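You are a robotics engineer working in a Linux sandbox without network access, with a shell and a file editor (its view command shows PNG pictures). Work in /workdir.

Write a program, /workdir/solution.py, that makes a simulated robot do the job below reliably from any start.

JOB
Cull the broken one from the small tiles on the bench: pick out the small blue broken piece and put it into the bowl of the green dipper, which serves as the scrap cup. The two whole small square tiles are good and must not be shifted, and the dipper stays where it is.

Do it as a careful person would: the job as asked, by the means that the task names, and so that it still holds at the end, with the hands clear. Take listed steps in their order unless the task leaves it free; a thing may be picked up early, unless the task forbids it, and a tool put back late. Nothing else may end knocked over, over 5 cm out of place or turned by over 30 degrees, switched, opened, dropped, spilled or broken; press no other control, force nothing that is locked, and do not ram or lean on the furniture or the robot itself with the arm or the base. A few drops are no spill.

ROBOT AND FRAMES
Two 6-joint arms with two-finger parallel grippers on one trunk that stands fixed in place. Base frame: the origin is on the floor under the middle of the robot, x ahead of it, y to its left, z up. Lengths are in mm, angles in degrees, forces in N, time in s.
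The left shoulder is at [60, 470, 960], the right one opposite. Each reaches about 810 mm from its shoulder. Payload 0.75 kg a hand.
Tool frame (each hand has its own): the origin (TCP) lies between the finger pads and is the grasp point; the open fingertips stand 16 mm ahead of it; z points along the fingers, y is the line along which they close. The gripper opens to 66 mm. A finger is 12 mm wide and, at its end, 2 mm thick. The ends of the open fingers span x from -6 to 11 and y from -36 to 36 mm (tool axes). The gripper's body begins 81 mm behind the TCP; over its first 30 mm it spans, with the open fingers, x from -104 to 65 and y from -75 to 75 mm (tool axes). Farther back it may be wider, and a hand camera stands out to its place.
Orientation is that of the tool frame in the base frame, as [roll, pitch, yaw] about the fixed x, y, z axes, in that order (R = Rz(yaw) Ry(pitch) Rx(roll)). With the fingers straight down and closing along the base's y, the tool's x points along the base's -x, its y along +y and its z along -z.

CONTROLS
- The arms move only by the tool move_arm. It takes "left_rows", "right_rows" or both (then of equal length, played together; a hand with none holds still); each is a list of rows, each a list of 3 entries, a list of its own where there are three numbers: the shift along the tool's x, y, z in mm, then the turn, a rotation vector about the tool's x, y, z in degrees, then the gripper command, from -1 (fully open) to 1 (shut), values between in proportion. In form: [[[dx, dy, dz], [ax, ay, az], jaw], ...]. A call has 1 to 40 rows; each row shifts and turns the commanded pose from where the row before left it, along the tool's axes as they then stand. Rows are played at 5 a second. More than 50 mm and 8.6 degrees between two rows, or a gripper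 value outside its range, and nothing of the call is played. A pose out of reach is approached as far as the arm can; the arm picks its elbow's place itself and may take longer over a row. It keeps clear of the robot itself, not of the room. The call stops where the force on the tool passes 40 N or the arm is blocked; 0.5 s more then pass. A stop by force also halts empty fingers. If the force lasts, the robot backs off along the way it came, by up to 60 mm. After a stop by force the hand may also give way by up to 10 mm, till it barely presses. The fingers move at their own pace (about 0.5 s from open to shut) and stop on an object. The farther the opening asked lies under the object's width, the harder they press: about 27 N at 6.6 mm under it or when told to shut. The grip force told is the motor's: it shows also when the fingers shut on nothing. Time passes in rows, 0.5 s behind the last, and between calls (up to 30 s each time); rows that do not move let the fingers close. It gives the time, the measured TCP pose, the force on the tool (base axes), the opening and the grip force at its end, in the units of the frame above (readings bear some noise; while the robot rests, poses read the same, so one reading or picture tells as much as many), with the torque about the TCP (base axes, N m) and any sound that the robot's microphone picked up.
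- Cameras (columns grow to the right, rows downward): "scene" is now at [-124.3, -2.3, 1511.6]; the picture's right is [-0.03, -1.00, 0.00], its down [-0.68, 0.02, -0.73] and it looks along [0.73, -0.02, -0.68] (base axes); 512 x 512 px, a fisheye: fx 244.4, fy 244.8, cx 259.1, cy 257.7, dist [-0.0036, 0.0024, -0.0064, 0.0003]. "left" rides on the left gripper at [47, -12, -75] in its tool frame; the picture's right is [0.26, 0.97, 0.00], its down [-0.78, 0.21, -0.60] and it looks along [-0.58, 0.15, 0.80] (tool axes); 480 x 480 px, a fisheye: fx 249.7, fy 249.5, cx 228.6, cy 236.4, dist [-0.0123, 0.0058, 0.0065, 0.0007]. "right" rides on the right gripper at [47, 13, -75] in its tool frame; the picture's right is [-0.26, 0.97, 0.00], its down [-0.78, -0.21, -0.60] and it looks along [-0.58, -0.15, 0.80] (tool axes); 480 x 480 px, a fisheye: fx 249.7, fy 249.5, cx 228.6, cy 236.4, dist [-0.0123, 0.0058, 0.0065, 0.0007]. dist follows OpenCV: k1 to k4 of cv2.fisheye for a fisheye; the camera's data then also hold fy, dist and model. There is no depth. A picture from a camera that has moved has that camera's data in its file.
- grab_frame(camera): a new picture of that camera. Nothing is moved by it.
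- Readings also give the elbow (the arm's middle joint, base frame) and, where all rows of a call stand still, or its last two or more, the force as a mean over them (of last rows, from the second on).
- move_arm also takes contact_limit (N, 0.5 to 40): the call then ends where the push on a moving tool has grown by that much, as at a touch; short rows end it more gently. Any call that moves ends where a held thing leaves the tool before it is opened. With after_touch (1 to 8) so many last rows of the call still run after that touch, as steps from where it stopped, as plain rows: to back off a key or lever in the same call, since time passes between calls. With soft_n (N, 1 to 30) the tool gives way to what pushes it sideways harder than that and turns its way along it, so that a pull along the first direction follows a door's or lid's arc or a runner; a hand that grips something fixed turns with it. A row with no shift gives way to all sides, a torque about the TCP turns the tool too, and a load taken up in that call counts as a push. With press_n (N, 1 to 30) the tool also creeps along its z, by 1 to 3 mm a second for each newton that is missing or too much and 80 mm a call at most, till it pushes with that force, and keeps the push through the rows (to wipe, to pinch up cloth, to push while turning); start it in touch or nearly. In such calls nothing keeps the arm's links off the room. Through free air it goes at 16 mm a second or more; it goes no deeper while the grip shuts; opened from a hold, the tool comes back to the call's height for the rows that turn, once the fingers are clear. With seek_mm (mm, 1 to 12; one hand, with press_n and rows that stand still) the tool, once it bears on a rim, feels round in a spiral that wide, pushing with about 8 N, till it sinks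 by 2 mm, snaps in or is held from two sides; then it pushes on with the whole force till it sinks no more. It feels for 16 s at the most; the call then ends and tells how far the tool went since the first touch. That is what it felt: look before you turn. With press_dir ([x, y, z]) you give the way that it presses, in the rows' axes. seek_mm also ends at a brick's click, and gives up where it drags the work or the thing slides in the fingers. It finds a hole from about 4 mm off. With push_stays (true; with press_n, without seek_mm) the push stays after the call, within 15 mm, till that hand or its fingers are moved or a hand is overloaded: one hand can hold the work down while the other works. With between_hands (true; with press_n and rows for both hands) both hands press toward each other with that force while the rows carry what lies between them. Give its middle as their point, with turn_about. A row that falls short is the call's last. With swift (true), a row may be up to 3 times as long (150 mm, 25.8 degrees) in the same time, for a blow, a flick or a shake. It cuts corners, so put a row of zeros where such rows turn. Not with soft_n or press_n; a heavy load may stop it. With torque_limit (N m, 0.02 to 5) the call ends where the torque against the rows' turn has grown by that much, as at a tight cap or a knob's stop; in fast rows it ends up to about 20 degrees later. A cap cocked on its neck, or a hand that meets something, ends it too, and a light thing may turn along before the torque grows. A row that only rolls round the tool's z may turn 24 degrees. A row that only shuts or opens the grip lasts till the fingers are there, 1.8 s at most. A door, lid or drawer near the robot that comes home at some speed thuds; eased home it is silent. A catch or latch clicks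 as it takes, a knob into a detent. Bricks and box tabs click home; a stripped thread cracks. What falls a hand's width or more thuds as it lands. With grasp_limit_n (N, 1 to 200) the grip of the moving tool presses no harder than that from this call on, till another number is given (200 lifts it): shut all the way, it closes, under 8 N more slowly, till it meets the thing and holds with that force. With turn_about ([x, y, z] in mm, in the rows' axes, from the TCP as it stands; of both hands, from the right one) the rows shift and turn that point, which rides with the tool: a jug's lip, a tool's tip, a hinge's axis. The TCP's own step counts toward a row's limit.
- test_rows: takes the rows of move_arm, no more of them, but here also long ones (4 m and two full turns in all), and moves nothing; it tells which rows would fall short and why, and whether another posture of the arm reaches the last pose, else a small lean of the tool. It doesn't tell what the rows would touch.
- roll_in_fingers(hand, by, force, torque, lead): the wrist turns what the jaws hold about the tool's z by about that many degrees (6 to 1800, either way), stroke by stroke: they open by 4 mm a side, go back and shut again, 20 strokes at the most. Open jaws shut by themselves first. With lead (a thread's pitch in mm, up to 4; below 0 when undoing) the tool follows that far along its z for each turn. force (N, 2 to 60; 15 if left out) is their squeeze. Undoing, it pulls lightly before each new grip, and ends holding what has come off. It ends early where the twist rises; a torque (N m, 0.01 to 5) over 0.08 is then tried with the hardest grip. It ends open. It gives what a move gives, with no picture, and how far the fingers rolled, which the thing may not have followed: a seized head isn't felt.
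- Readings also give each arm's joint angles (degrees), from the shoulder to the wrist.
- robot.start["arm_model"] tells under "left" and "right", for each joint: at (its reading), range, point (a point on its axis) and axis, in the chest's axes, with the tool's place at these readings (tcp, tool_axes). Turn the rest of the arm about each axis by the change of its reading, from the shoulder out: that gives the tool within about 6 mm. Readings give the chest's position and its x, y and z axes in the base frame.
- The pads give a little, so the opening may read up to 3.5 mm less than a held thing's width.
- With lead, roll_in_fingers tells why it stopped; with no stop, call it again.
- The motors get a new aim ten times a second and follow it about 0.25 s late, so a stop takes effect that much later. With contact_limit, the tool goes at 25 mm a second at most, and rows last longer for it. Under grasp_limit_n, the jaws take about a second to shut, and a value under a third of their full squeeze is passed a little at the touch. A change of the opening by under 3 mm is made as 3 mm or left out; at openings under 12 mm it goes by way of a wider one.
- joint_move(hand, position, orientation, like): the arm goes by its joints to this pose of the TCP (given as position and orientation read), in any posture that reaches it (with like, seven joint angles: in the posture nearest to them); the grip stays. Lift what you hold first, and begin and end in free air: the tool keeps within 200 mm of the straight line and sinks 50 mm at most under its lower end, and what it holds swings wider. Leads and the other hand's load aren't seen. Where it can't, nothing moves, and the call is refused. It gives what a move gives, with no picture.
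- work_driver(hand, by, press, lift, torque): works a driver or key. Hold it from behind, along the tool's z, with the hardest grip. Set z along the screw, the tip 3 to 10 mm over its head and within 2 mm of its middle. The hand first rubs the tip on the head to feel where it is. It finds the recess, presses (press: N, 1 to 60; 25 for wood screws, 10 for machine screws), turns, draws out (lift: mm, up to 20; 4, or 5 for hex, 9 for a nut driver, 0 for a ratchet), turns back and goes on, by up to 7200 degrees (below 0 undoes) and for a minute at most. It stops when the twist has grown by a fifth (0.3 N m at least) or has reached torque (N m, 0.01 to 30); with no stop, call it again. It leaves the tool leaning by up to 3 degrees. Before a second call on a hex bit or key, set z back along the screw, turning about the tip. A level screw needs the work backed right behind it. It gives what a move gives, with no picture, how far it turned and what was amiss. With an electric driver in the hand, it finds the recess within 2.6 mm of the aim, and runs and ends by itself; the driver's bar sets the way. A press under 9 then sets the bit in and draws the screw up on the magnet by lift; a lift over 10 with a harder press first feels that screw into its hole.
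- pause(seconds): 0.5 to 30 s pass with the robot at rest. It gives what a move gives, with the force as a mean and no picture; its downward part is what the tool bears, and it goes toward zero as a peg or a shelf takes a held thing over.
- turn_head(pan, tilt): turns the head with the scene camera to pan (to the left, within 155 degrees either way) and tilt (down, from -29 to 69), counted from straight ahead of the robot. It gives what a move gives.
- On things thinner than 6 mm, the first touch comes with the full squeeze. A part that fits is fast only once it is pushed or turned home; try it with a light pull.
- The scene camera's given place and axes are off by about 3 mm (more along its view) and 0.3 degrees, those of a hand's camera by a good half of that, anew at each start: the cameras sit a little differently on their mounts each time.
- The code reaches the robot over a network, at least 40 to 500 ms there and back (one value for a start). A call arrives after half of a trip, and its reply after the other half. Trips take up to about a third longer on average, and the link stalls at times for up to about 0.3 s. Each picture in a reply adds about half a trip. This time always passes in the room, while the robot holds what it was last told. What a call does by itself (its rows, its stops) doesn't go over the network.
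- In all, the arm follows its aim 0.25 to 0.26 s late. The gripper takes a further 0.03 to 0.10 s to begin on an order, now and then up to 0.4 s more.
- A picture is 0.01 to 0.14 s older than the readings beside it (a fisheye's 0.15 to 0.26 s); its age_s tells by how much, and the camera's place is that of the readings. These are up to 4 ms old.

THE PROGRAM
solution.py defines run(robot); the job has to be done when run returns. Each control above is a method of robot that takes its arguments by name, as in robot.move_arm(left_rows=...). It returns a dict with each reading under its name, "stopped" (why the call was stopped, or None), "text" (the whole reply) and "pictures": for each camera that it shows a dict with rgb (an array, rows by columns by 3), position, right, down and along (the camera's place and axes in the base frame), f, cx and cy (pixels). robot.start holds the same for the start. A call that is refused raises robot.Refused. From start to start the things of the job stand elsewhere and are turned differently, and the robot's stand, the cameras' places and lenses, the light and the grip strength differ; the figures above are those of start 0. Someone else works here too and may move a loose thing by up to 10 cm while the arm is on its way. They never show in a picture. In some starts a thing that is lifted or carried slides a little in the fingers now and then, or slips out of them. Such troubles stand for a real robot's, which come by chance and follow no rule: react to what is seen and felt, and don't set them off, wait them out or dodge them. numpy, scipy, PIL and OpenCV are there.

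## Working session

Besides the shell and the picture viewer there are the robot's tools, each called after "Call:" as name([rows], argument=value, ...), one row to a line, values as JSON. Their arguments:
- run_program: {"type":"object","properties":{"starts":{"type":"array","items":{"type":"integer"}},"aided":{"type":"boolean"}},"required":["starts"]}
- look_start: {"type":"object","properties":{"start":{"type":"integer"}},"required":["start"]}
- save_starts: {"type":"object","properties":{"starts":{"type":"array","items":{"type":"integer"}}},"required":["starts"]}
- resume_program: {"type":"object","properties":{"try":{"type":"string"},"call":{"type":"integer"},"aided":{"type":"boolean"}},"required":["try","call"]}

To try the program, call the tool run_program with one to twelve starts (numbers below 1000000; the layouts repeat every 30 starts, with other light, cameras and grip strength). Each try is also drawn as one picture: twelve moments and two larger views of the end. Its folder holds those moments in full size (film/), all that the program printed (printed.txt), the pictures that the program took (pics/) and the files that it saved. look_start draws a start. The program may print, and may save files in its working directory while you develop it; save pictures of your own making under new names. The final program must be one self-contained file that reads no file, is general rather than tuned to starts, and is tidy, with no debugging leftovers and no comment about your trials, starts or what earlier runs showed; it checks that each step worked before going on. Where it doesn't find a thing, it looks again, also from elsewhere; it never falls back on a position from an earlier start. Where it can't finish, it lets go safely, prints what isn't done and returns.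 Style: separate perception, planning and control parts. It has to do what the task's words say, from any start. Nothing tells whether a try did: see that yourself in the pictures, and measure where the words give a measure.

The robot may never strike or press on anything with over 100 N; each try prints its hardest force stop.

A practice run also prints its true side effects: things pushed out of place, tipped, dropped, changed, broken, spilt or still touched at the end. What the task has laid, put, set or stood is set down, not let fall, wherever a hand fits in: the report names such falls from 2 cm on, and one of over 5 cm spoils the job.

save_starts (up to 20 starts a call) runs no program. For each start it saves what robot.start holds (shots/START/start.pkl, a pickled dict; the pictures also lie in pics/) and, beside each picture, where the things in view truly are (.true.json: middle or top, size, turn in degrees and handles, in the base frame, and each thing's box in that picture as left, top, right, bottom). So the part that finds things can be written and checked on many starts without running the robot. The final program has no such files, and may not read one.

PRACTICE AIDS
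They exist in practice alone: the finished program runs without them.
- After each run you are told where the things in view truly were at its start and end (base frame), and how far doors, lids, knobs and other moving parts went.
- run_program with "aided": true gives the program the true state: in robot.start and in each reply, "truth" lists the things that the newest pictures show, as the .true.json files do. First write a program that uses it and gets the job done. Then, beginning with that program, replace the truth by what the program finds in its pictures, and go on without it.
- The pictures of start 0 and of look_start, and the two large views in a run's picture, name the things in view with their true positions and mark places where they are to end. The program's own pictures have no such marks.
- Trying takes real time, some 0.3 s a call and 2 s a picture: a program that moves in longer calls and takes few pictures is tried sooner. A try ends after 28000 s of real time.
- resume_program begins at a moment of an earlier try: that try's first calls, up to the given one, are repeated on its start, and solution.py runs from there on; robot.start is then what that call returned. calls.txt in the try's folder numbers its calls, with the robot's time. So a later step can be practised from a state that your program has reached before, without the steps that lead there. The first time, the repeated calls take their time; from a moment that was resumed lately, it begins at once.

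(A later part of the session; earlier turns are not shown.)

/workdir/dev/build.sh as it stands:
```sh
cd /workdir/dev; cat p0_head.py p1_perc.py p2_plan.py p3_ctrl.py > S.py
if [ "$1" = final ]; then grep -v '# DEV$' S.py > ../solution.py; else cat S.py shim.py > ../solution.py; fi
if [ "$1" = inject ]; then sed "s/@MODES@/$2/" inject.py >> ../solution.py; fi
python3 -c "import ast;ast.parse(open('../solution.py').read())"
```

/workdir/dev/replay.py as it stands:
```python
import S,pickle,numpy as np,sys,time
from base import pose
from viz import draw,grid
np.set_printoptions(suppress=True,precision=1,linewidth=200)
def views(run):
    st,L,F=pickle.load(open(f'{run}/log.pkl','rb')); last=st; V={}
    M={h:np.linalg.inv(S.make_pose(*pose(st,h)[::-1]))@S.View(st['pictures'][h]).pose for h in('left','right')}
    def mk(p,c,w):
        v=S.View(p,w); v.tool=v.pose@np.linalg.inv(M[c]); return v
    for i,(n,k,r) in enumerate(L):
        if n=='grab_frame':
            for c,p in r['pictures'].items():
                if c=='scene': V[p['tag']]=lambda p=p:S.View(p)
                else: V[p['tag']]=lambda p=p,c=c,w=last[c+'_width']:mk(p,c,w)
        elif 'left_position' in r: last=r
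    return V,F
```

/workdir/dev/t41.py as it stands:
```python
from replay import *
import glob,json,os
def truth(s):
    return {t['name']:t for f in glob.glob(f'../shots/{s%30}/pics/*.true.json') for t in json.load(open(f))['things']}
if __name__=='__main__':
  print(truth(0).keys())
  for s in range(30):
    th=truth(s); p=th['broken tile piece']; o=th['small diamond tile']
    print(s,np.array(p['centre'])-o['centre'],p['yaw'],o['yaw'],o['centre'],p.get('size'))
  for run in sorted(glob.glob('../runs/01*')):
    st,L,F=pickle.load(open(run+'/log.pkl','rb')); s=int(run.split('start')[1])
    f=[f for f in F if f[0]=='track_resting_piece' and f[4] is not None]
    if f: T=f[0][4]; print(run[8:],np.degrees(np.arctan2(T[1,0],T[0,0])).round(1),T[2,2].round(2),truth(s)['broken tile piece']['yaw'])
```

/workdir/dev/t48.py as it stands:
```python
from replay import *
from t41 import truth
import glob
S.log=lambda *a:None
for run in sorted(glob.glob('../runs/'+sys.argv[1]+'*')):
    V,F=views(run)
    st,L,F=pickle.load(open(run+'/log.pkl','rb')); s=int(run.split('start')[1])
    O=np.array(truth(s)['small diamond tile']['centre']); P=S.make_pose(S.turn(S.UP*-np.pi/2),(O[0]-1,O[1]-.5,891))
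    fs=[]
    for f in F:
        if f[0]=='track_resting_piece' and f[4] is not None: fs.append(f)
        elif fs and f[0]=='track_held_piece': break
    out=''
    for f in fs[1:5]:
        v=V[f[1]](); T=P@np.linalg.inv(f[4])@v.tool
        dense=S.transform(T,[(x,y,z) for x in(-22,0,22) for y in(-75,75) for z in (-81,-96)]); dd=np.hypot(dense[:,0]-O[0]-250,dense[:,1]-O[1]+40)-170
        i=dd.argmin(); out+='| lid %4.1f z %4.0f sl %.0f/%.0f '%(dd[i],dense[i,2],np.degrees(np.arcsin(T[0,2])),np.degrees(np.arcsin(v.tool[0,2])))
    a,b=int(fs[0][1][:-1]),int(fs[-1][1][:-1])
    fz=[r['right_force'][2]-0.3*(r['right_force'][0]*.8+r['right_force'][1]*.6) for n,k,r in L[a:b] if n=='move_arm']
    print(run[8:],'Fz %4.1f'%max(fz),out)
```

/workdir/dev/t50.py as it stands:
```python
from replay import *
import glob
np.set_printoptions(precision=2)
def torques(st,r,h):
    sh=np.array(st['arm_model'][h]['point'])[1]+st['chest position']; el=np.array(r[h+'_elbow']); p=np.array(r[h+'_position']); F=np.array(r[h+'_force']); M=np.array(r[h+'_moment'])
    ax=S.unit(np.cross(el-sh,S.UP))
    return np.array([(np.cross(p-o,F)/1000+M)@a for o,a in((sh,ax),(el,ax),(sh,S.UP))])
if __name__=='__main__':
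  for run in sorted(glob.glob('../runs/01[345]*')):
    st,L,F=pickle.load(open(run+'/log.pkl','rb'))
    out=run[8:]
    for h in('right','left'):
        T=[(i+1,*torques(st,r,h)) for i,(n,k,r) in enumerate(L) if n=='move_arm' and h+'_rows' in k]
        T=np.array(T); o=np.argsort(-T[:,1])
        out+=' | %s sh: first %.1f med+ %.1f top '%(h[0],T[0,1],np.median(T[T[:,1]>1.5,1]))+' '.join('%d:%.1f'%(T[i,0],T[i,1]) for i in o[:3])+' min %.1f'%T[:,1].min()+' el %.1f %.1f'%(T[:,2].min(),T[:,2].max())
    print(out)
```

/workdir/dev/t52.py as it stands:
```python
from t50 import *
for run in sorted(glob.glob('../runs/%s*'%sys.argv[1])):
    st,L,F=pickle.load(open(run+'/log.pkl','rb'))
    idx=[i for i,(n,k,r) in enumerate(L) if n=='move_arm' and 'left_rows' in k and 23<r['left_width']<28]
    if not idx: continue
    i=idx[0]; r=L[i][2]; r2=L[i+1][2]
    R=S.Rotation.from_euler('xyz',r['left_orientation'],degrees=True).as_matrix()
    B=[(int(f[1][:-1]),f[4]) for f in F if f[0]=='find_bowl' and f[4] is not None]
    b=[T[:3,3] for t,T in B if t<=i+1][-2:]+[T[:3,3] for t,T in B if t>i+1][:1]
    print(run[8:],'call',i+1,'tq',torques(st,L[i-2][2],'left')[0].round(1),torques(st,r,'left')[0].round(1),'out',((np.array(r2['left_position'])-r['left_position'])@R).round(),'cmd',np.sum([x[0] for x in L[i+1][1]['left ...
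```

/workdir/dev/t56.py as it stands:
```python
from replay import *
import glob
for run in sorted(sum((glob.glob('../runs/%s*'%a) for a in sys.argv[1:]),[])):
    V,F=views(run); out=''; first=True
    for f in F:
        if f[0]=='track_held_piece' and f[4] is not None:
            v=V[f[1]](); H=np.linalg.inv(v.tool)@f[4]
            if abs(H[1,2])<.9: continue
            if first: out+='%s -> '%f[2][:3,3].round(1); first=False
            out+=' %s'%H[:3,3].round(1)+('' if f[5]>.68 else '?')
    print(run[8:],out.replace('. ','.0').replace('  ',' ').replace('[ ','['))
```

```bash
cd /workdir/dev; python3 t56.py 020; python3 t48.py 020; python3 t52.py 020
```

```text
020_start241 [5.6 0.0 17.3] -> [3.5 -1.6 17.8] [3.5 -1.8 17.7] [3.4 -2.0 17.6] [4.2 -2.0 17.4]
020_start243 [4.1 0.0 21.0] -> [3.7 -2.0 22.6] [3.7 -1.9 22.8] [3.3 -1.9 22.8] [3.9 -1.6 24.1]
020_start245 [3.8 -0.0 21.1] -> [4.5 -3.1 21.9] [4.4 -3.0 22.0] [4.3 -3.1 21.9] [4.4 -3.0 22.0]
020_start246 [3.0 -0.0 19.7] -> [1.3 -0.3 19.7] [1.9 -0.8 18.9] [1.7 -0.7 18.9] [1.7 -0.7 18.9] [0.7 1.0 18.9] [1.8 -0.4 18.9]?
020_start249 [-0.6 -0.0 23.1] -> [0.0 -0.5 23.1] [-0.9 -0.2 23.3] [-0.2 -0.9 23.3] [-0.3 -0.7 23.3] [-1.7 -0.5 23.4] [-1.9 -0.5 23.5]
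020_start251 [2.8 0.0 21.4] -> [2.9 -1.0 22.2] [3.3 -1.3 21.9] [2.6 -1.6 21.8] [2.7 -1.5 21.6] [3.3 -1.6 21.3] [4.2 -1.7 21.1]? [3.8 -1.5 21.2]?
020_start252 [4.2 0.0 21.5] -> [3.2 -0.9 24.4] [3.2 -1.0 24.4] [3.1 -0.9 24.4] [3.1 -1.0 24.4] [3.0 -1.1 24.4] [3.0 -1.0 24.4]
020_start255 [1.3 0.0 20.5] -> [3.3 0.4 21.2] [5.6 -0.4 20.6] [5.7 -0.4 20.5] [5.8 -0.4 20.4] [5.5 -0.3 20.4]
020_start257 [3.1 -0.0 20.7] -> [-0.8 -0.1 26.2] [-0.7 -0.5 25.9] [-1.2 -0.0 27.0] [-1.1 -0.3 26.9] [-2.7 -0.3 27.0] [-2.4 -0.2 27.0] [-0.8 -0.5 26.7]
020_start259 [3.5 0.0 22.6] -> [-0.9 -1.6 27.2] [0.2 -2.3 27.0] [-1.5 -1.3 28.3] [-1.5 -1.3 28.3] [-1.5 -1.3 28.3] [-0.8 -1.5 28.4]?
020_start261 [6.4 0.0 18.9] -> [4.7 -0.8 22.5] [4.8 -0.8 22.4] [4.6 -0.9 22.5] [4.6 -0.7 22.4]
020_start266 [5.6 -0.0 20.4] -> [5.9 0.0 20.3] [5.6 -0.3 20.3] [5.5 -0.2 20.4] [5.9 0.1 20.3]
020_start241 Fz  5.7 | lid 17.5 z 1012 sl 4/3 | lid 18.1 z 1000 sl 5/3 | lid 18.3 z  988 sl 6/3 
020_start243 Fz  4.4 | lid 10.1 z 1013 sl 2/4 | lid 10.5 z  997 sl 3/6 | lid 11.3 z  990 sl 4/6 
020_start245 Fz  6.2 | lid 16.6 z 1015 sl 4/4 | lid 15.0 z 1002 sl 4/4 | lid 16.3 z  988 sl 6/4 
020_start246 Fz  6.1 | lid 12.9 z 1016 sl 4/5 | lid 12.3 z 1000 sl 4/5 | lid 11.6 z  988 sl 5/5 
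020_start249 Fz  5.4 | lid  8.2 z 1017 sl 2/2 | lid 13.3 z  998 sl 4/5 | lid 13.8 z  989 sl 5/5 
020_start251 Fz  5.6 | lid 14.8 z 1014 sl 4/5 | lid 16.3 z 1004 sl 5/5 | lid 16.4 z  987 sl 6/5 
020_start252 Fz  5.7 | lid 44.7 z 1022 sl 4/4 | lid 22.2 z 1035 sl 6/5 | lid 21.1 z 1017 sl 7/5 | lid 21.3 z 1007 sl 7/5 
020_start255 Fz  5.8 | lid 15.7 z 1015 sl 4/4 | lid 17.0 z 1001 sl 4/3 | lid 14.7 z  995 sl 5/4 
020_start257 Fz  5.7 | lid 16.5 z 1015 sl 5/4 | lid 17.3 z  998 sl 5/4 | lid 16.9 z  986 sl 6/5 
020_start259 Fz  5.2 | lid 16.7 z 1014 sl 4/6 | lid 16.6 z 1005 sl 5/6 | lid 15.6 z  988 sl 5/7 
020_start261 Fz  5.7 | lid 13.1 z 1015 sl 3/3 | lid 15.3 z 1002 sl 3/4 | lid 15.0 z  992 sl 4/4 
020_start266 Fz  5.4 | lid 15.0 z 1017 sl 4/6 | lid 16.9 z 1003 sl 5/6 | lid 15.1 z  993 sl 4/6 
020_start241 call 72 tq -2.2 2.2 out [ -7.   7. -60.] cmd [-11.   7. -86.] bowl [[0.0, 0.0, -0.0], [-0.0, 2.0, 1.0]]
020_start243 call 82 tq -3.9 0.1 out [ -5.  -2. -62.] cmd [-16.  -3. -86.] bowl [[-1.0, -0.0, 0.0], [6.0, -6.0, 0.0]]
020_start245 call 77 tq -2.8 0.5 out [  4.   6. -57.] cmd [  2.  14. -81.] bowl [[0.0, -1.0, -1.0], [-1.0, 2.0, 1.0]]
020_start246 call 85 tq -2.7 2.6 out [  4. -11. -57.] cmd [  6.  -5. -81.] bowl [[1.0, 0.0, -0.0], [-1.0, -3.0, 1.0]]
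020_start249 call 87 tq 1.3 1.4 out [  1.  -2. -62.] cmd [ -4.  -3. -87.] bowl [[-0.0, -0.0, -0.0], [-7.0, 4.0, 1.0]]
020_start251 call 84 tq -3.8 1.0 out [ -3.   4. -61.] cmd [ -4.  13. -84.] bowl [[1.0, -1.0, -0.0], [-18.0, 1.0, -2.0]]
020_start252 call 109 tq 0.2 2.4 out [  1.  -3. -58.] cmd [ -8.  -2. -85.] bowl [[1.0, 0.0, 0.0], [-4.0, 1.0, 1.0]]
020_start255 call 85 tq 2.0 -4.0 out [ -1.  -3. -60.] cmd [ -3.  -2. -65.] bowl [[0.0, -1.0, -1.0], [-9.0, 4.0, 2.0]]
020_start257 call 96 tq -3.3 2.5 out [  4.   0. -60.] cmd [  3.   7. -83.] bowl [[1.0, 1.0, -1.0], [-2.0, -2.0, 1.0]]
020_start259 call 84 tq 3.0 2.4 out [  5.  -4. -55.] cmd [  4.  -1. -80.] bowl [[-0.0, 0.0, -1.0], [-6.0, -4.0, 0.0]]
020_start261 call 212 tq -2.7 -3.0 out [ -3.  -4. -59.] cmd [ -8. -10. -85.] bowl [[0.0, 1.0, -1.0], [18.0, -6.0, -3.0]]
020_start266 call 73 tq 2.2 -1.5 out [ -4.   4. -62.] cmd [ -7.   4. -85.] bowl [[-0.0, 0.0, 0.0], [-1.0, 2.0, 1.0]]
```

```bash
cd /workdir/dev; sh build.sh inject BCD
```

```text
(no output)
```

Call:
run_program(starts=[184,189,195,270,272,274,277,280,283,286,290,294])

```text
start 184: the program ran to its end; ended at 638 s after 318 calls; force stops 0; side effects: none; picture: runs/021_start184/film.png
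truly, at the start (base frame, mm): broken tile piece middle [453.0, -132.0, 891.0], turned -90.0 degrees; green dipper middle [444.0, 93.0, 871.0], turned 68.0 degrees; stirring stick middle [560.0, -196.0, 1006.0], turned -115.0 degrees; small diamond tile middle [450.0, -130.0, 874.0], turned -90.0 degrees; small flower tile middle [450.0, -130.0, 858.0], turned -90.0 degrees; grey rag middle [649.0, -263.0, 1017.0], turned -120.0 degrees; ladle middle [431.0, 382.0, 973.0], turned 99.0 degrees; round wooden lid middle [700.0, -170.0, 986.0], turned -90.0 degrees; rusty corner iron middle [708.0, -45.0, 1016.0], turned -78.0 degrees; wooden lath middle [485.0, -490.0, 858.0], turned -102.0 degrees
truly, at the end (base frame, mm): broken tile piece middle [430.0, 66.0, 876.0], turned -65.0 degrees; green dipper middle [444.0, 94.0, 871.0], turned 68.0 degrees; ladle middle [431.0, 382.0, 973.0], turned 99.0 degrees; stirring stick middle [570.0, -208.0, 1006.0], turned -112.0 degrees; slurry basin middle [483.0, 447.0, 959.0], turned -90.0 degrees; small diamond tile middle [467.0, -126.0, 874.0], turned -86.0 degrees; small flower tile middle [452.0, -129.0, 858.0], turned -90.0 degrees; grey rag middle [660.0, -271.0, 1017.0], turned -118.0 degrees; wooden lath middle [485.0, -490.0, 858.0], turned -102.0 degrees
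[61] INJECT C
[64] Setback: the piece slipped out of the left hand.
[81] Setback: the piece is no longer where it was.
[163] Setback: the right hand did not come down beside the piece.
[176] Setback: there is no room for the hand at the piece.
[197] Setback: the piece is no longer where it was.
[318] The broken piece lies in the dipper's bowl.

start 189: the program ran to its end; ended at 273 s after 133 calls; force stops 0; side effects: none; picture: runs/021_start189/film.png
truly, at the start (base frame, mm): broken tile piece middle [503.0, -132.0, 891.0], turned -90.0 degrees; green dipper middle [494.0, 101.0, 871.0], turned 63.0 degrees; small diamond tile middle [500.0, -130.0, 874.0], turned -90.0 degrees; small flower tile middle [500.0, -130.0, 858.0], turned -90.0 degrees; stirring stick middle [610.0, -196.0, 1006.0], turned -115.0 degrees; ladle middle [481.0, 382.0, 973.0], turned 99.0 degrees; grey rag middle [699.0, -263.0, 1017.0], turned -120.0 degrees
truly, at the end (base frame, mm): broken tile piece middle [484.0, 62.0, 879.0], turned 167.0 degrees; green dipper middle [492.0, 99.0, 871.0], turned 66.0 degrees; ladle middle [481.0, 382.0, 973.0], turned 99.0 degrees; stirring stick middle [610.0, -196.0, 1006.0], turned -115.0 degrees; slurry basin middle [533.0, 447.0, 959.0], turned -90.0 degrees; small diamond tile middle [500.0, -130.0, 874.0], turned -90.0 degrees; small flower tile middle [500.0, -130.0, 858.0], turned -90.0 degrees; wooden lath middle [535.0, -490.0, 858.0], turned -102.0 degrees; grey rag middle [699.0, -263.0, 1017.0], turned -120.0 degrees
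[39] INJECT B
[41] Setback: the piece slipped out of the right hand.
[133] The broken piece lies in the dipper's bowl.

start 195: the program ran to its end; ended at 327 s after 156 calls; force stops 0; side effects: none; picture: runs/021_start195/film.png
truly, at the start (base frame, mm): broken tile piece middle [503.0, -183.0, 891.0], turned -90.0 degrees; green dipper middle [482.0, 43.0, 871.0], turned 76.0 degrees; small diamond tile middle [500.0, -180.0, 874.0], turned -90.0 degrees; stirring stick middle [610.0, -247.0, 1006.0], turned -115.0 degrees; small flower tile middle [500.0, -180.0, 858.0], turned -90.0 degrees; ladle middle [481.0, 331.0, 973.0], turned 99.0 degrees; grey rag middle [699.0, -314.0, 1017.0], turned -120.0 degrees
truly, at the end (base frame, mm): broken tile piece middle [482.0, 14.0, 886.0], turned 40.0 degrees; green dipper middle [481.0, 44.0, 871.0], turned 74.0 degrees; ladle middle [481.0, 331.0, 973.0], turned 99.0 degrees; slurry basin middle [533.0, 397.0, 959.0], turned -90.0 degrees; small diamond tile middle [500.0, -180.0, 874.0], turned -90.0 degrees; stirring stick middle [610.0, -247.0, 1006.0], turned -115.0 degrees; small flower tile middle [500.0, -180.0, 858.0], turned -90.0 degrees; grey rag middle [699.0, -314.0, 1017.0], turned -120.0 degrees
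[53] INJECT C
[56] Setback: the piece slipped out of the left hand.
[76] Setback: the piece is out of reach.
[156] The broken piece lies in the dipper's bowl.

start 270: the program ran to its end; ended at 833 s after 267 calls; force stops 0; side effects: none; picture: runs/021_start270/film.png
truly, at the start (base frame, mm): broken tile piece middle [503.0, -133.0, 891.0], turned -90.0 degrees; green dipper middle [552.0, 17.0, 871.0], turned -95.0 degrees; small diamond tile middle [500.0, -130.0, 874.0], turned -90.0 degrees; stirring stick middle [610.0, -197.0, 1006.0], turned -115.0 degrees; small flower tile middle [500.0, -130.0, 858.0], turned -90.0 degrees; ladle middle [481.0, 381.0, 973.0], turned 99.0 degrees; grey rag middle [699.0, -264.0, 1017.0], turned -120.0 degrees
truly, at the end (base frame, mm): broken tile piece middle [589.0, -56.0, 859.0], turned 120.0 degrees; green dipper middle [555.0, -7.0, 872.0], turned -83.0 degrees; ladle middle [481.0, 381.0, 973.0], turned 99.0 degrees; stirring stick middle [610.0, -197.0, 1006.0], turned -115.0 degrees; small diamond tile middle [496.0, -131.0, 874.0], turned -89.0 degrees; small flower tile middle [500.0, -130.0, 858.0], turned -90.0 degrees; slurry basin middle [533.0, 447.0, 959.0], turned -90.0 degrees; grey rag middle [699.0, -264.0, 1017.0], turned -120.0 degrees; wooden lath middle [535.0, -490.0, 858.0], turned -102.0 degrees
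[54] INJECT D
[55] Setback: the piece slipped out of the left hand.
[74] Setback: the left hand has come up against something.
[97] Setback: the left hand has come up against something.
[115] Setback: there is no room for the hand at the piece.
[154] Setback: the left hand did not get a proper grip.
[175] Setback: the piece is out of reach.
[190] Setback: there is no room for the hand at the piece.
[202] Setback: there is no room for the hand at the piece.
[216] Setback: the piece is out of reach.
[231] Setback: the piece is out of reach.
[247] Setback: the piece is out of reach.
[266] Setback: the piece is out of reach.
[267] Not done: the broken piece is not in the dipper's bowl.

start 272: the program ran to its end; ended at 959 s after 377 calls; force stops 0; side effects: none; picture: runs/021_start272/film.png
truly, at the start (base frame, mm): broken tile piece middle [553.0, -132.0, 891.0], turned -90.0 degrees; green dipper middle [547.0, 103.0, 871.0], turned 81.0 degrees; small diamond tile middle [550.0, -130.0, 874.0], turned -90.0 degrees; small flower tile middle [550.0, -130.0, 858.0], turned -90.0 degrees; stirring stick middle [660.0, -196.0, 1006.0], turned -115.0 degrees; ladle middle [531.0, 382.0, 973.0], turned 99.0 degrees
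truly, at the end (base frame, mm): broken tile piece middle [539.0, 56.0, 882.0], turned 30.0 degrees; green dipper middle [547.0, 103.0, 871.0], turned 81.0 degrees; ladle middle [531.0, 382.0, 973.0], turned 99.0 degrees; stirring stick middle [660.0, -196.0, 1006.0], turned -115.0 degrees; small diamond tile middle [566.0, -141.0, 874.0], turned -106.0 degrees; slurry basin middle [583.0, 447.0, 959.0], turned -90.0 degrees; small flower tile middle [552.0, -130.0, 858.0], turned -91.0 degrees
[59] INJECT C
[62] Setback: the piece slipped out of the left hand.
[92] Setback: the right hand has come up against something.
[119] Setback: the piece is no longer where it was.
[145] Setback: the right hand has come up against something.
[181] Setback: the right hand has come up against something.
[213] Setback: the right hand has come up against something.
[295] Setback: the piece had to be laid down, to be taken another way.
[377] The broken piece lies in the dipper's bowl.

start 274: the program ran to its end; ended at 231 s after 117 calls; force stops 0; side effects: none; picture: runs/021_start274/film.png
truly, at the start (base frame, mm): broken tile piece middle [453.0, -133.0, 891.0], turned -90.0 degrees; green dipper middle [444.0, 93.0, 871.0], turned 68.0 degrees; stirring stick middle [560.0, -197.0, 1006.0], turned -115.0 degrees; small diamond tile middle [450.0, -130.0, 874.0], turned -90.0 degrees; small flower tile middle [450.0, -130.0, 858.0], turned -90.0 degrees; grey rag middle [649.0, -264.0, 1017.0], turned -120.0 degrees; ladle middle [431.0, 382.0, 973.0], turned 99.0 degrees; round wooden lid middle [700.0, -170.0, 986.0], turned -90.0 degrees; wooden lath middle [485.0, -490.0, 858.0], turned -102.0 degrees
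truly, at the end (base frame, mm): broken tile piece middle [436.0, 64.0, 896.0], turned -18.0 degrees; green dipper middle [447.0, 96.0, 871.0], turned 69.0 degrees; ladle middle [431.0, 382.0, 973.0], turned 99.0 degrees; stirring stick middle [561.0, -200.0, 1006.0], turned -114.0 degrees; small diamond tile middle [450.0, -130.0, 874.0], turned -90.0 degrees; slurry basin middle [483.0, 447.0, 959.0], turned -90.0 degrees; small flower tile middle [450.0, -130.0, 858.0], turned -90.0 degrees; grey rag middle [651.0, -266.0, 1017.0], turned -119.0 degrees; wooden lath middle [485.0, -490.0, 858.0], turned -102.0 degrees
[53] INJECT C
[56] Setback: the piece slipped out of the left hand.
[117] The broken piece lies in the dipper's bowl.

start 277: the program ran to its end; ended at 361 s after 173 calls; force stops 0; side effects: none; picture: runs/021_start277/film.png
truly, at the start (base frame, mm): broken tile piece middle [453.0, -182.0, 891.0], turned -90.0 degrees; green dipper middle [457.0, 3.0, 871.0], turned -125.0 degrees; small diamond tile middle [450.0, -180.0, 874.0], turned -90.0 degrees; stirring stick middle [560.0, -246.0, 1006.0], turned -115.0 degrees; small flower tile middle [450.0, -180.0, 858.0], turned -90.0 degrees; ladle middle [431.0, 332.0, 973.0], turned 99.0 degrees; grey rag middle [649.0, -313.0, 1017.0], turned -120.0 degrees; round wooden lid middle [700.0, -220.0, 986.0], turned -90.0 degrees; rusty corner iron middle [708.0, -95.0, 1016.0], turned -78.0 degrees; slurry basin middle [483.0, 397.0, 959.0], turned -90.0 degrees
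truly, at the end (base frame, mm): broken tile piece middle [471.0, 46.0, 879.0], turned 15.0 degrees; green dipper middle [454.0, 16.0, 871.0], turned -119.0 degrees; ladle middle [431.0, 332.0, 973.0], turned 99.0 degrees; stirring stick middle [560.0, -246.0, 1006.0], turned -115.0 degrees; slurry basin middle [483.0, 397.0, 959.0], turned -90.0 degrees; small diamond tile middle [446.0, -187.0, 874.0], turned -93.0 degrees; small flower tile middle [449.0, -181.0, 858.0], turned -91.0 degrees; grey rag middle [649.0, -313.0, 1017.0], turned -120.0 degrees; wooden lath middle [485.0, -540.0, 858.0], turned -102.0 degrees; round wooden lid middle [700.0, -220.0, 986.0], turned -90.0 degrees
[52] INJECT D
[53] Setback: the piece slipped out of the left hand.
[99] Setback: the piece had to be laid down, to be taken another way.
[173] The broken piece lies in the dipper's bowl.

start 280: the program ran to its end; ended at 122 s after 66 calls; force stops 0; side effects: none; picture: runs/021_start280/film.png
truly, at the start (base frame, mm): broken tile piece middle [503.0, -132.0, 891.0], turned -90.0 degrees; green dipper middle [518.0, 57.0, 871.0], turned -52.0 degrees; small diamond tile middle [500.0, -130.0, 874.0], turned -90.0 degrees; small flower tile middle [500.0, -130.0, 858.0], turned -90.0 degrees; stirring stick middle [610.0, -196.0, 1006.0], turned -115.0 degrees; ladle middle [481.0, 382.0, 973.0], turned 99.0 degrees; grey rag middle [699.0, -263.0, 1017.0], turned -120.0 degrees
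truly, at the end (base frame, mm): broken tile piece middle [496.0, 80.0, 877.0], turned -125.0 degrees; green dipper middle [516.0, 54.0, 871.0], turned -55.0 degrees; ladle middle [481.0, 382.0, 973.0], turned 99.0 degrees; stirring stick middle [610.0, -196.0, 1006.0], turned -115.0 degrees; small diamond tile middle [500.0, -130.0, 874.0], turned -90.0 degrees; slurry basin middle [533.0, 447.0, 959.0], turned -90.0 degrees; small flower tile middle [500.0, -130.0, 858.0], turned -90.0 degrees; wooden lath middle [535.0, -490.0, 858.0], turned -102.0 degrees; grey rag middle [699.0, -263.0, 1017.0], turned -120.0 degrees
[54] INJECT D
[55] Setback: the piece slipped out of the left hand.
[66] The broken piece lies in the dipper's bowl.

start 283: the program ran to its end; ended at 465 s after 191 calls; force stops 0; side effects: none; picture: runs/021_start283/film.png
truly, at the start (base frame, mm): broken tile piece middle [503.0, -183.0, 891.0], turned -90.0 degrees; green dipper middle [501.0, 10.0, 871.0], turned -136.0 degrees; small diamond tile middle [500.0, -180.0, 874.0], turned -90.0 degrees; small flower tile middle [500.0, -180.0, 858.0], turned -90.0 degrees; stirring stick middle [610.0, -247.0, 1006.0], turned -115.0 degrees; ladle middle [481.0, 331.0, 973.0], turned 99.0 degrees; slurry basin middle [533.0, 397.0, 959.0], turned -90.0 degrees; grey rag middle [699.0, -314.0, 1017.0], turned -120.0 degrees
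truly, at the end (base frame, mm): broken tile piece middle [604.0, -153.0, 859.0], turned 88.0 degrees; green dipper middle [497.0, 27.0, 871.0], turned -129.0 degrees; ladle middle [481.0, 331.0, 973.0], turned 99.0 degrees; small diamond tile middle [500.0, -180.0, 874.0], turned -90.0 degrees; slurry basin middle [533.0, 397.0, 959.0], turned -90.0 degrees; stirring stick middle [621.0, -236.0, 1006.0], turned -119.0 degrees; small flower tile middle [500.0, -180.0, 858.0], turned -90.0 degrees; grey rag middle [705.0, -309.0, 1017.0], turned -124.0 degrees
[56] INJECT D
[57] Setback: the piece slipped out of the left hand.
[70] Setback: there is no room for the hand at the piece.
[82] Setback: there is no room for the hand at the piece.
[94] Setback: there is no room for the hand at the piece.
[106] Setback: the piece is out of reach.
[118] Setback: there is no room for the hand at the piece.
[130] Setback: there is no room for the hand at the piece.
[142] Setback: the piece is out of reach.
[154] Setback: there is no room for the hand at the piece.
[166] Setback: there is no room for the hand at the piece.
[178] Setback: the piece is out of reach.
[190] Setback: there is no room for the hand at the piece.
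[191] Not done: the broken piece is not in the dipper's bowl.

start 286: the program ran to its end; ended at 289 s after 144 calls; force stops 0; side effects: none; picture: runs/021_start286/film.png
truly, at the start (base frame, mm): broken tile piece middle [503.0, -133.0, 891.0], turned -90.0 degrees; green dipper middle [546.0, 73.0, 871.0], turned -100.0 degrees; small diamond tile middle [500.0, -130.0, 874.0], turned -90.0 degrees; small flower tile middle [500.0, -130.0, 858.0], turned -90.0 degrees; stirring stick middle [610.0, -197.0, 1006.0], turned -115.0 degrees; ladle middle [481.0, 381.0, 973.0], turned 99.0 degrees
truly, at the end (base frame, mm): broken tile piece middle [574.0, 142.0, 879.0], turned 46.0 degrees; green dipper middle [575.0, 107.0, 871.0], turned -84.0 degrees; ladle middle [481.0, 381.0, 973.0], turned 99.0 degrees; stirring stick middle [610.0, -197.0, 1006.0], turned -115.0 degrees; small diamond tile middle [500.0, -130.0, 874.0], turned -90.0 degrees; slurry basin middle [533.0, 447.0, 959.0], turned -90.0 degrees; small flower tile middle [500.0, -130.0, 858.0], turned -90.0 degrees; wooden lath middle [535.0, -490.0, 858.0], turned -102.0 degrees; grey rag middle [699.0, -264.0, 1017.0], turned -120.0 degrees
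[33] INJECT B
[36] Setback: the piece slipped out of the right hand.
[56] Setback: the piece is no longer where it was.
[144] The broken piece lies in the dipper's bowl.

start 290: the program ran to its end; ended at 306 s after 158 calls; force stops 0; side effects: none; picture: runs/021_start290/film.png
truly, at the start (base frame, mm): broken tile piece middle [503.0, -132.0, 891.0], turned -90.0 degrees; green dipper middle [488.0, 25.0, 871.0], turned -74.0 degrees; small diamond tile middle [500.0, -130.0, 874.0], turned -90.0 degrees; small flower tile middle [500.0, -130.0, 858.0], turned -90.0 degrees; stirring stick middle [610.0, -196.0, 1006.0], turned -115.0 degrees; ladle middle [481.0, 382.0, 973.0], turned 99.0 degrees; grey rag middle [699.0, -263.0, 1017.0], turned -120.0 degrees; round wooden lid middle [750.0, -170.0, 986.0], turned -90.0 degrees
truly, at the end (base frame, mm): broken tile piece middle [470.0, 86.0, 876.0], turned 139.0 degrees; green dipper middle [464.0, 53.0, 871.0], turned -94.0 degrees; ladle middle [481.0, 382.0, 973.0], turned 99.0 degrees; stirring stick middle [610.0, -196.0, 1006.0], turned -115.0 degrees; small diamond tile middle [498.0, -142.0, 874.0], turned -93.0 degrees; slurry basin middle [533.0, 447.0, 959.0], turned -90.0 degrees; small flower tile middle [500.0, -130.0, 858.0], turned -90.0 degrees; wooden lath middle [535.0, -490.0, 858.0], turned -102.0 degrees; grey rag middle [699.0, -263.0, 1017.0], turned -120.0 degrees
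[54] INJECT C
[57] Setback: the piece slipped out of the left hand.
[158] The broken piece lies in the dipper's bowl.

start 294: the program ran to its end; ended at 559 s after 203 calls; force stops 0; side effects: none; picture: runs/021_start294/film.png
truly, at the start (base frame, mm): broken tile piece middle [503.0, -132.0, 891.0], turned -90.0 degrees; green dipper middle [528.0, 81.0, 871.0], turned 59.0 degrees; small diamond tile middle [500.0, -130.0, 874.0], turned -90.0 degrees; small flower tile middle [500.0, -130.0, 858.0], turned -90.0 degrees; stirring stick middle [610.0, -196.0, 1006.0], turned -115.0 degrees; ladle middle [481.0, 382.0, 973.0], turned 99.0 degrees
truly, at the end (base frame, mm): broken tile piece middle [587.0, 41.0, 859.0], turned 106.0 degrees; green dipper middle [528.0, 81.0, 871.0], turned 59.0 degrees; ladle middle [481.0, 382.0, 973.0], turned 99.0 degrees; stirring stick middle [610.0, -196.0, 1006.0], turned -115.0 degrees; slurry basin middle [533.0, 447.0, 959.0], turned -90.0 degrees; small diamond tile middle [500.0, -130.0, 874.0], turned -90.0 degrees; small flower tile middle [500.0, -130.0, 858.0], turned -90.0 degrees; wooden lath middle [535.0, -490.0, 858.0], turned -102.0 degrees; grey rag middle [699.0, -263.0, 1017.0], turned -120.0 degrees
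[56] INJECT C
[59] Setback: the piece slipped out of the left hand.
[72] Setback: there is no room for the hand at the piece.
[86] Setback: there is no room for the hand at the piece.
[98] Setback: there is no room for the hand at the piece.
[112] Setback: there is no room for the hand at the piece.
[126] Setback: there is no room for the hand at the piece.
[138] Setback: there is no room for the hand at the piece.
[150] Setback: there is no room for the hand at the piece.
[164] Setback: there is no room for the hand at the piece.
[176] Setback: there is no room for the hand at the piece.
[188] Setback: there is no room for the hand at the piece.
[202] Setback: there is no room for the hand at the piece.
[203] Not done: the broken piece is not in the dipper's bowl.
```

```bash
cd /workdir/dev; sh build.sh
```

```text
(no output)
```

Call:
run_program(starts=[300,301,302,303,304,305,306,307,308,309,310,311])

```text
start 300: the program ran to its end; ended at 234 s after 98 calls; force stops 0; side effects: none; picture: runs/022_start300/film.png
truly, at the start (base frame, mm): broken tile piece middle [503.0, -133.0, 891.0], turned -90.0 degrees; green dipper middle [552.0, 17.0, 871.0], turned -95.0 degrees; small diamond tile middle [500.0, -130.0, 874.0], turned -90.0 degrees; stirring stick middle [610.0, -197.0, 1006.0], turned -115.0 degrees; small flower tile middle [500.0, -130.0, 858.0], turned -90.0 degrees; ladle middle [481.0, 381.0, 973.0], turned 99.0 degrees; grey rag middle [699.0, -264.0, 1017.0], turned -120.0 degrees
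truly, at the end (base frame, mm): broken tile piece middle [564.0, 47.0, 895.0], turned 4.0 degrees; green dipper middle [552.0, 17.0, 871.0], turned -95.0 degrees; ladle middle [481.0, 381.0, 973.0], turned 99.0 degrees; stirring stick middle [610.0, -197.0, 1006.0], turned -115.0 degrees; small diamond tile middle [500.0, -130.0, 874.0], turned -90.0 degrees; slurry basin middle [533.0, 447.0, 959.0], turned -90.0 degrees; small flower tile middle [500.0, -130.0, 858.0], turned -90.0 degrees; grey rag middle [699.0, -264.0, 1017.0], turned -120.0 degrees; wooden lath middle [535.0, -490.0, 858.0], turned -102.0 degrees
[98] The broken piece lies in the dipper's bowl.

start 301: the program ran to its end; ended at 158 s after 82 calls; force stops 0; side effects: none; picture: runs/022_start301/film.png
truly, at the start (base frame, mm): broken tile piece middle [503.0, -133.0, 891.0], turned -90.0 degrees; green dipper middle [498.0, 71.0, 871.0], turned -113.0 degrees; small diamond tile middle [500.0, -130.0, 874.0], turned -90.0 degrees; small flower tile middle [500.0, -130.0, 858.0], turned -90.0 degrees; stirring stick middle [610.0, -197.0, 1006.0], turned -115.0 degrees; ladle middle [481.0, 381.0, 973.0], turned 99.0 degrees
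truly, at the end (base frame, mm): broken tile piece middle [525.0, 97.0, 876.0], turned 137.0 degrees; green dipper middle [501.0, 69.0, 872.0], turned -116.0 degrees; ladle middle [481.0, 381.0, 973.0], turned 99.0 degrees; stirring stick middle [610.0, -197.0, 1006.0], turned -115.0 degrees; small diamond tile middle [500.0, -130.0, 874.0], turned -90.0 degrees; slurry basin middle [533.0, 447.0, 959.0], turned -90.0 degrees; small flower tile middle [500.0, -130.0, 858.0], turned -90.0 degrees; grey rag middle [699.0, -264.0, 1017.0], turned -120.0 degrees; wooden lath middle [535.0, -490.0, 858.0], turned -102.0 degrees
[82] The broken piece lies in the dipper's bowl.

start 302: the program ran to its end; ended at 235 s after 100 calls; force stops 1, the hardest at 40 N; side effects: none; picture: runs/022_start302/film.png
truly, at the start (base frame, mm): broken tile piece middle [553.0, -132.0, 891.0], turned -90.0 degrees; green dipper middle [547.0, 103.0, 871.0], turned 81.0 degrees; small diamond tile middle [550.0, -130.0, 874.0], turned -90.0 degrees; small flower tile middle [550.0, -130.0, 858.0], turned -90.0 degrees; stirring stick middle [660.0, -196.0, 1006.0], turned -115.0 degrees; ladle middle [531.0, 382.0, 973.0], turned 99.0 degrees
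truly, at the end (base frame, mm): broken tile piece middle [562.0, 63.0, 875.0], turned -171.0 degrees; green dipper middle [552.0, 101.0, 873.0], turned 91.0 degrees; ladle middle [531.0, 382.0, 973.0], turned 99.0 degrees; small diamond tile middle [550.0, -130.0, 874.0], turned -90.0 degrees; slurry basin middle [583.0, 447.0, 959.0], turned -90.0 degrees; stirring stick middle [660.0, -196.0, 1006.0], turned -115.0 degrees; small flower tile middle [550.0, -130.0, 858.0], turned -90.0 degrees
[20] Setback: the right arm was stopped: stopped in row 8 (right hand): the force on the tool passed its limit at 40 N (the readings are from after the stop); the commanded pose is now the measured one.
[100] The broken piece lies in the dipper's bowl.

start 303: the program ran to its end; ended at 181 s after 91 calls; force stops 0; side effects: none; picture: runs/022_start303/film.png
truly, at the start (base frame, mm): broken tile piece middle [553.0, -132.0, 891.0], turned -90.0 degrees; green dipper middle [568.0, 57.0, 871.0], turned 34.0 degrees; small diamond tile middle [550.0, -130.0, 874.0], turned -90.0 degrees; small flower tile middle [550.0, -130.0, 858.0], turned -90.0 degrees; stirring stick middle [660.0, -196.0, 1006.0], turned -115.0 degrees; ladle middle [531.0, 382.0, 973.0], turned 99.0 degrees
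truly, at the end (base frame, mm): broken tile piece middle [541.0, 34.0, 876.0], turned 167.0 degrees; green dipper middle [567.0, 56.0, 871.0], turned 37.0 degrees; ladle middle [531.0, 382.0, 973.0], turned 99.0 degrees; small diamond tile middle [550.0, -130.0, 874.0], turned -90.0 degrees; slurry basin middle [583.0, 447.0, 959.0], turned -90.0 degrees; stirring stick middle [660.0, -196.0, 1006.0], turned -115.0 degrees; small flower tile middle [550.0, -130.0, 858.0], turned -90.0 degrees
[91] The broken piece lies in the dipper's bowl.

start 304: the program ran to its end; ended at 164 s after 79 calls; force stops 0; side effects: none; picture: runs/022_start304/film.png
truly, at the start (base frame, mm): broken tile piece middle [453.0, -133.0, 891.0], turned -90.0 degrees; green dipper middle [444.0, 93.0, 871.0], turned 68.0 degrees; stirring stick middle [560.0, -197.0, 1006.0], turned -115.0 degrees; small diamond tile middle [450.0, -130.0, 874.0], turned -90.0 degrees; small flower tile middle [450.0, -130.0, 858.0], turned -90.0 degrees; grey rag middle [649.0, -264.0, 1017.0], turned -120.0 degrees; ladle middle [431.0, 382.0, 973.0], turned 99.0 degrees; wooden lath middle [485.0, -490.0, 858.0], turned -102.0 degrees; round wooden lid middle [700.0, -170.0, 986.0], turned -90.0 degrees; rusty corner iron middle [708.0, -45.0, 1016.0], turned -78.0 degrees
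truly, at the end (base frame, mm): broken tile piece middle [419.0, 63.0, 876.0], turned -62.0 degrees; green dipper middle [440.0, 94.0, 872.0], turned 65.0 degrees; ladle middle [431.0, 382.0, 973.0], turned 99.0 degrees; stirring stick middle [560.0, -197.0, 1006.0], turned -115.0 degrees; slurry basin middle [483.0, 447.0, 959.0], turned -90.0 degrees; small diamond tile middle [450.0, -130.0, 874.0], turned -90.0 degrees; small flower tile middle [450.0, -130.0, 858.0], turned -90.0 degrees; grey rag middle [649.0, -264.0, 1017.0], turned -120.0 degrees; wooden lath middle [485.0, -490.0, 858.0], turned -102.0 degrees
[79] The broken piece lies in the dipper's bowl.

start 305: the program ran to its end; ended at 191 s after 82 calls; force stops 0; side effects: none; picture: runs/022_start305/film.png
truly, at the start (base frame, mm): broken tile piece middle [503.0, -133.0, 891.0], turned -90.0 degrees; green dipper middle [469.0, 44.0, 862.0], turned 172.0 degrees; small diamond tile middle [500.0, -130.0, 874.0], turned -90.0 degrees; small flower tile middle [500.0, -130.0, 858.0], turned -90.0 degrees; stirring stick middle [610.0, -197.0, 1006.0], turned -115.0 degrees; ladle middle [481.0, 381.0, 973.0], turned 99.0 degrees
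truly, at the end (base frame, mm): broken tile piece middle [497.0, 37.0, 876.0], turned 37.0 degrees; green dipper middle [468.0, 43.0, 862.0], turned 172.0 degrees; ladle middle [481.0, 381.0, 973.0], turned 99.0 degrees; stirring stick middle [610.0, -197.0, 1006.0], turned -115.0 degrees; small diamond tile middle [500.0, -130.0, 874.0], turned -90.0 degrees; slurry basin middle [533.0, 447.0, 959.0], turned -90.0 degrees; small flower tile middle [500.0, -130.0, 858.0], turned -90.0 degrees; wooden lath middle [535.0, -490.0, 858.0], turned -102.0 degrees; grey rag middle [699.0, -264.0, 1017.0], turned -120.0 degrees
[82] The broken piece lies in the dipper's bowl.

start 306: the program ran to its end; ended at 155 s after 72 calls; force stops 0; side effects: none; picture: runs/022_start306/film.png
truly, at the start (base frame, mm): broken tile piece middle [453.0, -132.0, 891.0], turned -90.0 degrees; green dipper middle [483.0, 43.0, 871.0], turned -107.0 degrees; stirring stick middle [560.0, -196.0, 1006.0], turned -115.0 degrees; small diamond tile middle [450.0, -130.0, 874.0], turned -90.0 degrees; small flower tile middle [450.0, -130.0, 858.0], turned -90.0 degrees; grey rag middle [649.0, -263.0, 1017.0], turned -120.0 degrees; ladle middle [431.0, 382.0, 973.0], turned 99.0 degrees; round wooden lid middle [700.0, -170.0, 986.0], turned -90.0 degrees; rusty corner iron middle [708.0, -45.0, 1016.0], turned -78.0 degrees; slurry basin middle [483.0, 447.0, 959.0], turned -90.0 degrees
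truly, at the end (base frame, mm): broken tile piece middle [494.0, 73.0, 876.0], turned 43.0 degrees; green dipper middle [482.0, 41.0, 871.0], turned -107.0 degrees; ladle middle [431.0, 382.0, 973.0], turned 99.0 degrees; stirring stick middle [560.0, -196.0, 1006.0], turned -115.0 degrees; slurry basin middle [483.0, 447.0, 959.0], turned -90.0 degrees; small diamond tile middle [450.0, -130.0, 874.0], turned -90.0 degrees; small flower tile middle [450.0, -130.0, 858.0], turned -90.0 degrees; grey rag middle [649.0, -263.0, 1017.0], turned -120.0 degrees; wooden lath middle [485.0, -490.0, 858.0], turned -102.0 degrees
[72] The broken piece lies in the dipper's bowl.

start 307: the program ran to its end; ended at 186 s after 80 calls; force stops 0; side effects: none; picture: runs/022_start307/film.png
truly, at the start (base frame, mm): broken tile piece middle [453.0, -182.0, 891.0], turned -90.0 degrees; green dipper middle [457.0, 3.0, 871.0], turned -125.0 degrees; small diamond tile middle [450.0, -180.0, 874.0], turned -90.0 degrees; stirring stick middle [560.0, -246.0, 1006.0], turned -115.0 degrees; small flower tile middle [450.0, -180.0, 858.0], turned -90.0 degrees; ladle middle [431.0, 332.0, 973.0], turned 99.0 degrees; grey rag middle [649.0, -313.0, 1017.0], turned -120.0 degrees; slurry basin middle [483.0, 397.0, 959.0], turned -90.0 degrees; round wooden lid middle [700.0, -220.0, 986.0], turned -90.0 degrees; rusty corner iron middle [708.0, -95.0, 1016.0], turned -78.0 degrees
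truly, at the end (base frame, mm): broken tile piece middle [488.0, 27.0, 876.0], turned 125.0 degrees; green dipper middle [459.0, 5.0, 872.0], turned -128.0 degrees; ladle middle [431.0, 332.0, 973.0], turned 99.0 degrees; stirring stick middle [560.0, -246.0, 1006.0], turned -115.0 degrees; slurry basin middle [483.0, 397.0, 959.0], turned -90.0 degrees; small diamond tile middle [450.0, -180.0, 874.0], turned -90.0 degrees; small flower tile middle [450.0, -180.0, 858.0], turned -90.0 degrees; grey rag middle [649.0, -313.0, 1017.0], turned -120.0 degrees; wooden lath middle [485.0, -540.0, 858.0], turned -102.0 degrees; round wooden lid middle [700.0, -220.0, 986.0], turned -90.0 degrees
[80] The broken piece lies in the dipper's bowl.

start 308: the program ran to its end; ended at 164 s after 82 calls; force stops 0; side effects: none; picture: runs/022_start308/film.png
truly, at the start (base frame, mm): broken tile piece middle [453.0, -182.0, 891.0], turned -90.0 degrees; green dipper middle [481.0, 24.0, 871.0], turned -62.0 degrees; small diamond tile middle [450.0, -180.0, 874.0], turned -90.0 degrees; stirring stick middle [560.0, -246.0, 1006.0], turned -115.0 degrees; small flower tile middle [450.0, -180.0, 858.0], turned -90.0 degrees; ladle middle [431.0, 332.0, 973.0], turned 99.0 degrees; grey rag middle [649.0, -313.0, 1017.0], turned -120.0 degrees; slurry basin middle [483.0, 397.0, 959.0], turned -90.0 degrees; round wooden lid middle [700.0, -220.0, 986.0], turned -90.0 degrees; rusty corner iron middle [708.0, -95.0, 1016.0], turned -78.0 degrees
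truly, at the end (base frame, mm): broken tile piece middle [466.0, 59.0, 877.0], turned -179.0 degrees; green dipper middle [477.0, 25.0, 871.0], turned -60.0 degrees; ladle middle [431.0, 332.0, 973.0], turned 99.0 degrees; stirring stick middle [560.0, -246.0, 1006.0], turned -115.0 degrees; slurry basin middle [483.0, 397.0, 959.0], turned -90.0 degrees; small diamond tile middle [450.0, -180.0, 874.0], turned -90.0 degrees; small flower tile middle [450.0, -180.0, 858.0], turned -90.0 degrees; grey rag middle [649.0, -313.0, 1017.0], turned -120.0 degrees; wooden lath middle [485.0, -540.0, 858.0], turned -102.0 degrees
[82] The broken piece lies in the dipper's bowl.

start 309: the program ran to its end; ended at 158 s after 80 calls; force stops 0; side effects: none; picture: runs/022_start309/film.png
truly, at the start (base frame, mm): broken tile piece middle [503.0, -133.0, 891.0], turned -90.0 degrees; green dipper middle [494.0, 100.0, 871.0], turned 63.0 degrees; small diamond tile middle [500.0, -130.0, 874.0], turned -90.0 degrees; small flower tile middle [500.0, -130.0, 858.0], turned -90.0 degrees; stirring stick middle [610.0, -197.0, 1006.0], turned -115.0 degrees; ladle middle [481.0, 381.0, 973.0], turned 99.0 degrees
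truly, at the end (base frame, mm): broken tile piece middle [486.0, 66.0, 877.0], turned -173.0 degrees; green dipper middle [494.0, 100.0, 871.0], turned 65.0 degrees; ladle middle [481.0, 381.0, 973.0], turned 99.0 degrees; stirring stick middle [610.0, -197.0, 1006.0], turned -115.0 degrees; small diamond tile middle [500.0, -130.0, 874.0], turned -90.0 degrees; slurry basin middle [533.0, 447.0, 959.0], turned -90.0 degrees; small flower tile middle [500.0, -130.0, 858.0], turned -90.0 degrees; wooden lath middle [535.0, -490.0, 858.0], turned -102.0 degrees; grey rag middle [699.0, -264.0, 1017.0], turned -120.0 degrees
[80] The broken piece lies in the dipper's bowl.

start 310: the program ran to its end; ended at 150 s after 77 calls; force stops 0; side effects: none; picture: runs/022_start310/film.png
truly, at the start (base frame, mm): broken tile piece middle [503.0, -133.0, 891.0], turned -90.0 degrees; green dipper middle [518.0, 57.0, 871.0], turned -52.0 degrees; small diamond tile middle [500.0, -130.0, 874.0], turned -90.0 degrees; small flower tile middle [500.0, -130.0, 858.0], turned -90.0 degrees; stirring stick middle [610.0, -197.0, 1006.0], turned -115.0 degrees; ladle middle [481.0, 381.0, 973.0], turned 99.0 degrees
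truly, at the end (base frame, mm): broken tile piece middle [507.0, 96.0, 877.0], turned -159.0 degrees; green dipper middle [521.0, 60.0, 872.0], turned -54.0 degrees; ladle middle [481.0, 381.0, 973.0], turned 99.0 degrees; stirring stick middle [610.0, -197.0, 1006.0], turned -115.0 degrees; small diamond tile middle [500.0, -130.0, 874.0], turned -90.0 degrees; slurry basin middle [533.0, 447.0, 959.0], turned -90.0 degrees; small flower tile middle [500.0, -130.0, 858.0], turned -90.0 degrees; wooden lath middle [535.0, -490.0, 858.0], turned -102.0 degrees; grey rag middle [699.0, -264.0, 1017.0], turned -120.0 degrees
[77] The broken piece lies in the dipper's bowl.

start 311: the program ran to its end; ended at 179 s after 82 calls; force stops 0; side effects: none; picture: runs/022_start311/film.png
truly, at the start (base frame, mm): broken tile piece middle [453.0, -182.0, 891.0], turned -90.0 degrees; green dipper middle [483.0, 26.0, 871.0], turned 95.0 degrees; stirring stick middle [560.0, -246.0, 1006.0], turned -115.0 degrees; small diamond tile middle [450.0, -180.0, 874.0], turned -90.0 degrees; small flower tile middle [450.0, -180.0, 858.0], turned -90.0 degrees; grey rag middle [649.0, -313.0, 1017.0], turned -120.0 degrees; ladle middle [431.0, 332.0, 973.0], turned 99.0 degrees; round wooden lid middle [700.0, -220.0, 986.0], turned -90.0 degrees; wooden lath middle [485.0, -540.0, 858.0], turned -102.0 degrees; rusty corner iron middle [708.0, -95.0, 1016.0], turned -78.0 degrees; upturned steel tray middle [738.0, -135.0, 912.0], turned -90.0 degrees
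truly, at the end (base frame, mm): broken tile piece middle [510.0, -10.0, 876.0], turned -165.0 degrees; green dipper middle [489.0, 28.0, 873.0], turned 103.0 degrees; ladle middle [431.0, 332.0, 973.0], turned 99.0 degrees; stirring stick middle [560.0, -246.0, 1006.0], turned -115.0 degrees; slurry basin middle [483.0, 397.0, 959.0], turned -90.0 degrees; small diamond tile middle [450.0, -180.0, 874.0], turned -90.0 degrees; small flower tile middle [450.0, -180.0, 858.0], turned -90.0 degrees; grey rag middle [649.0, -313.0, 1017.0], turned -120.0 degrees; wooden lath middle [485.0, -540.0, 858.0], turned -102.0 degrees; round wooden lid middle [700.0, -220.0, 986.0], turned -90.0 degrees
[82] The broken piece lies in the dipper's bowl.
```

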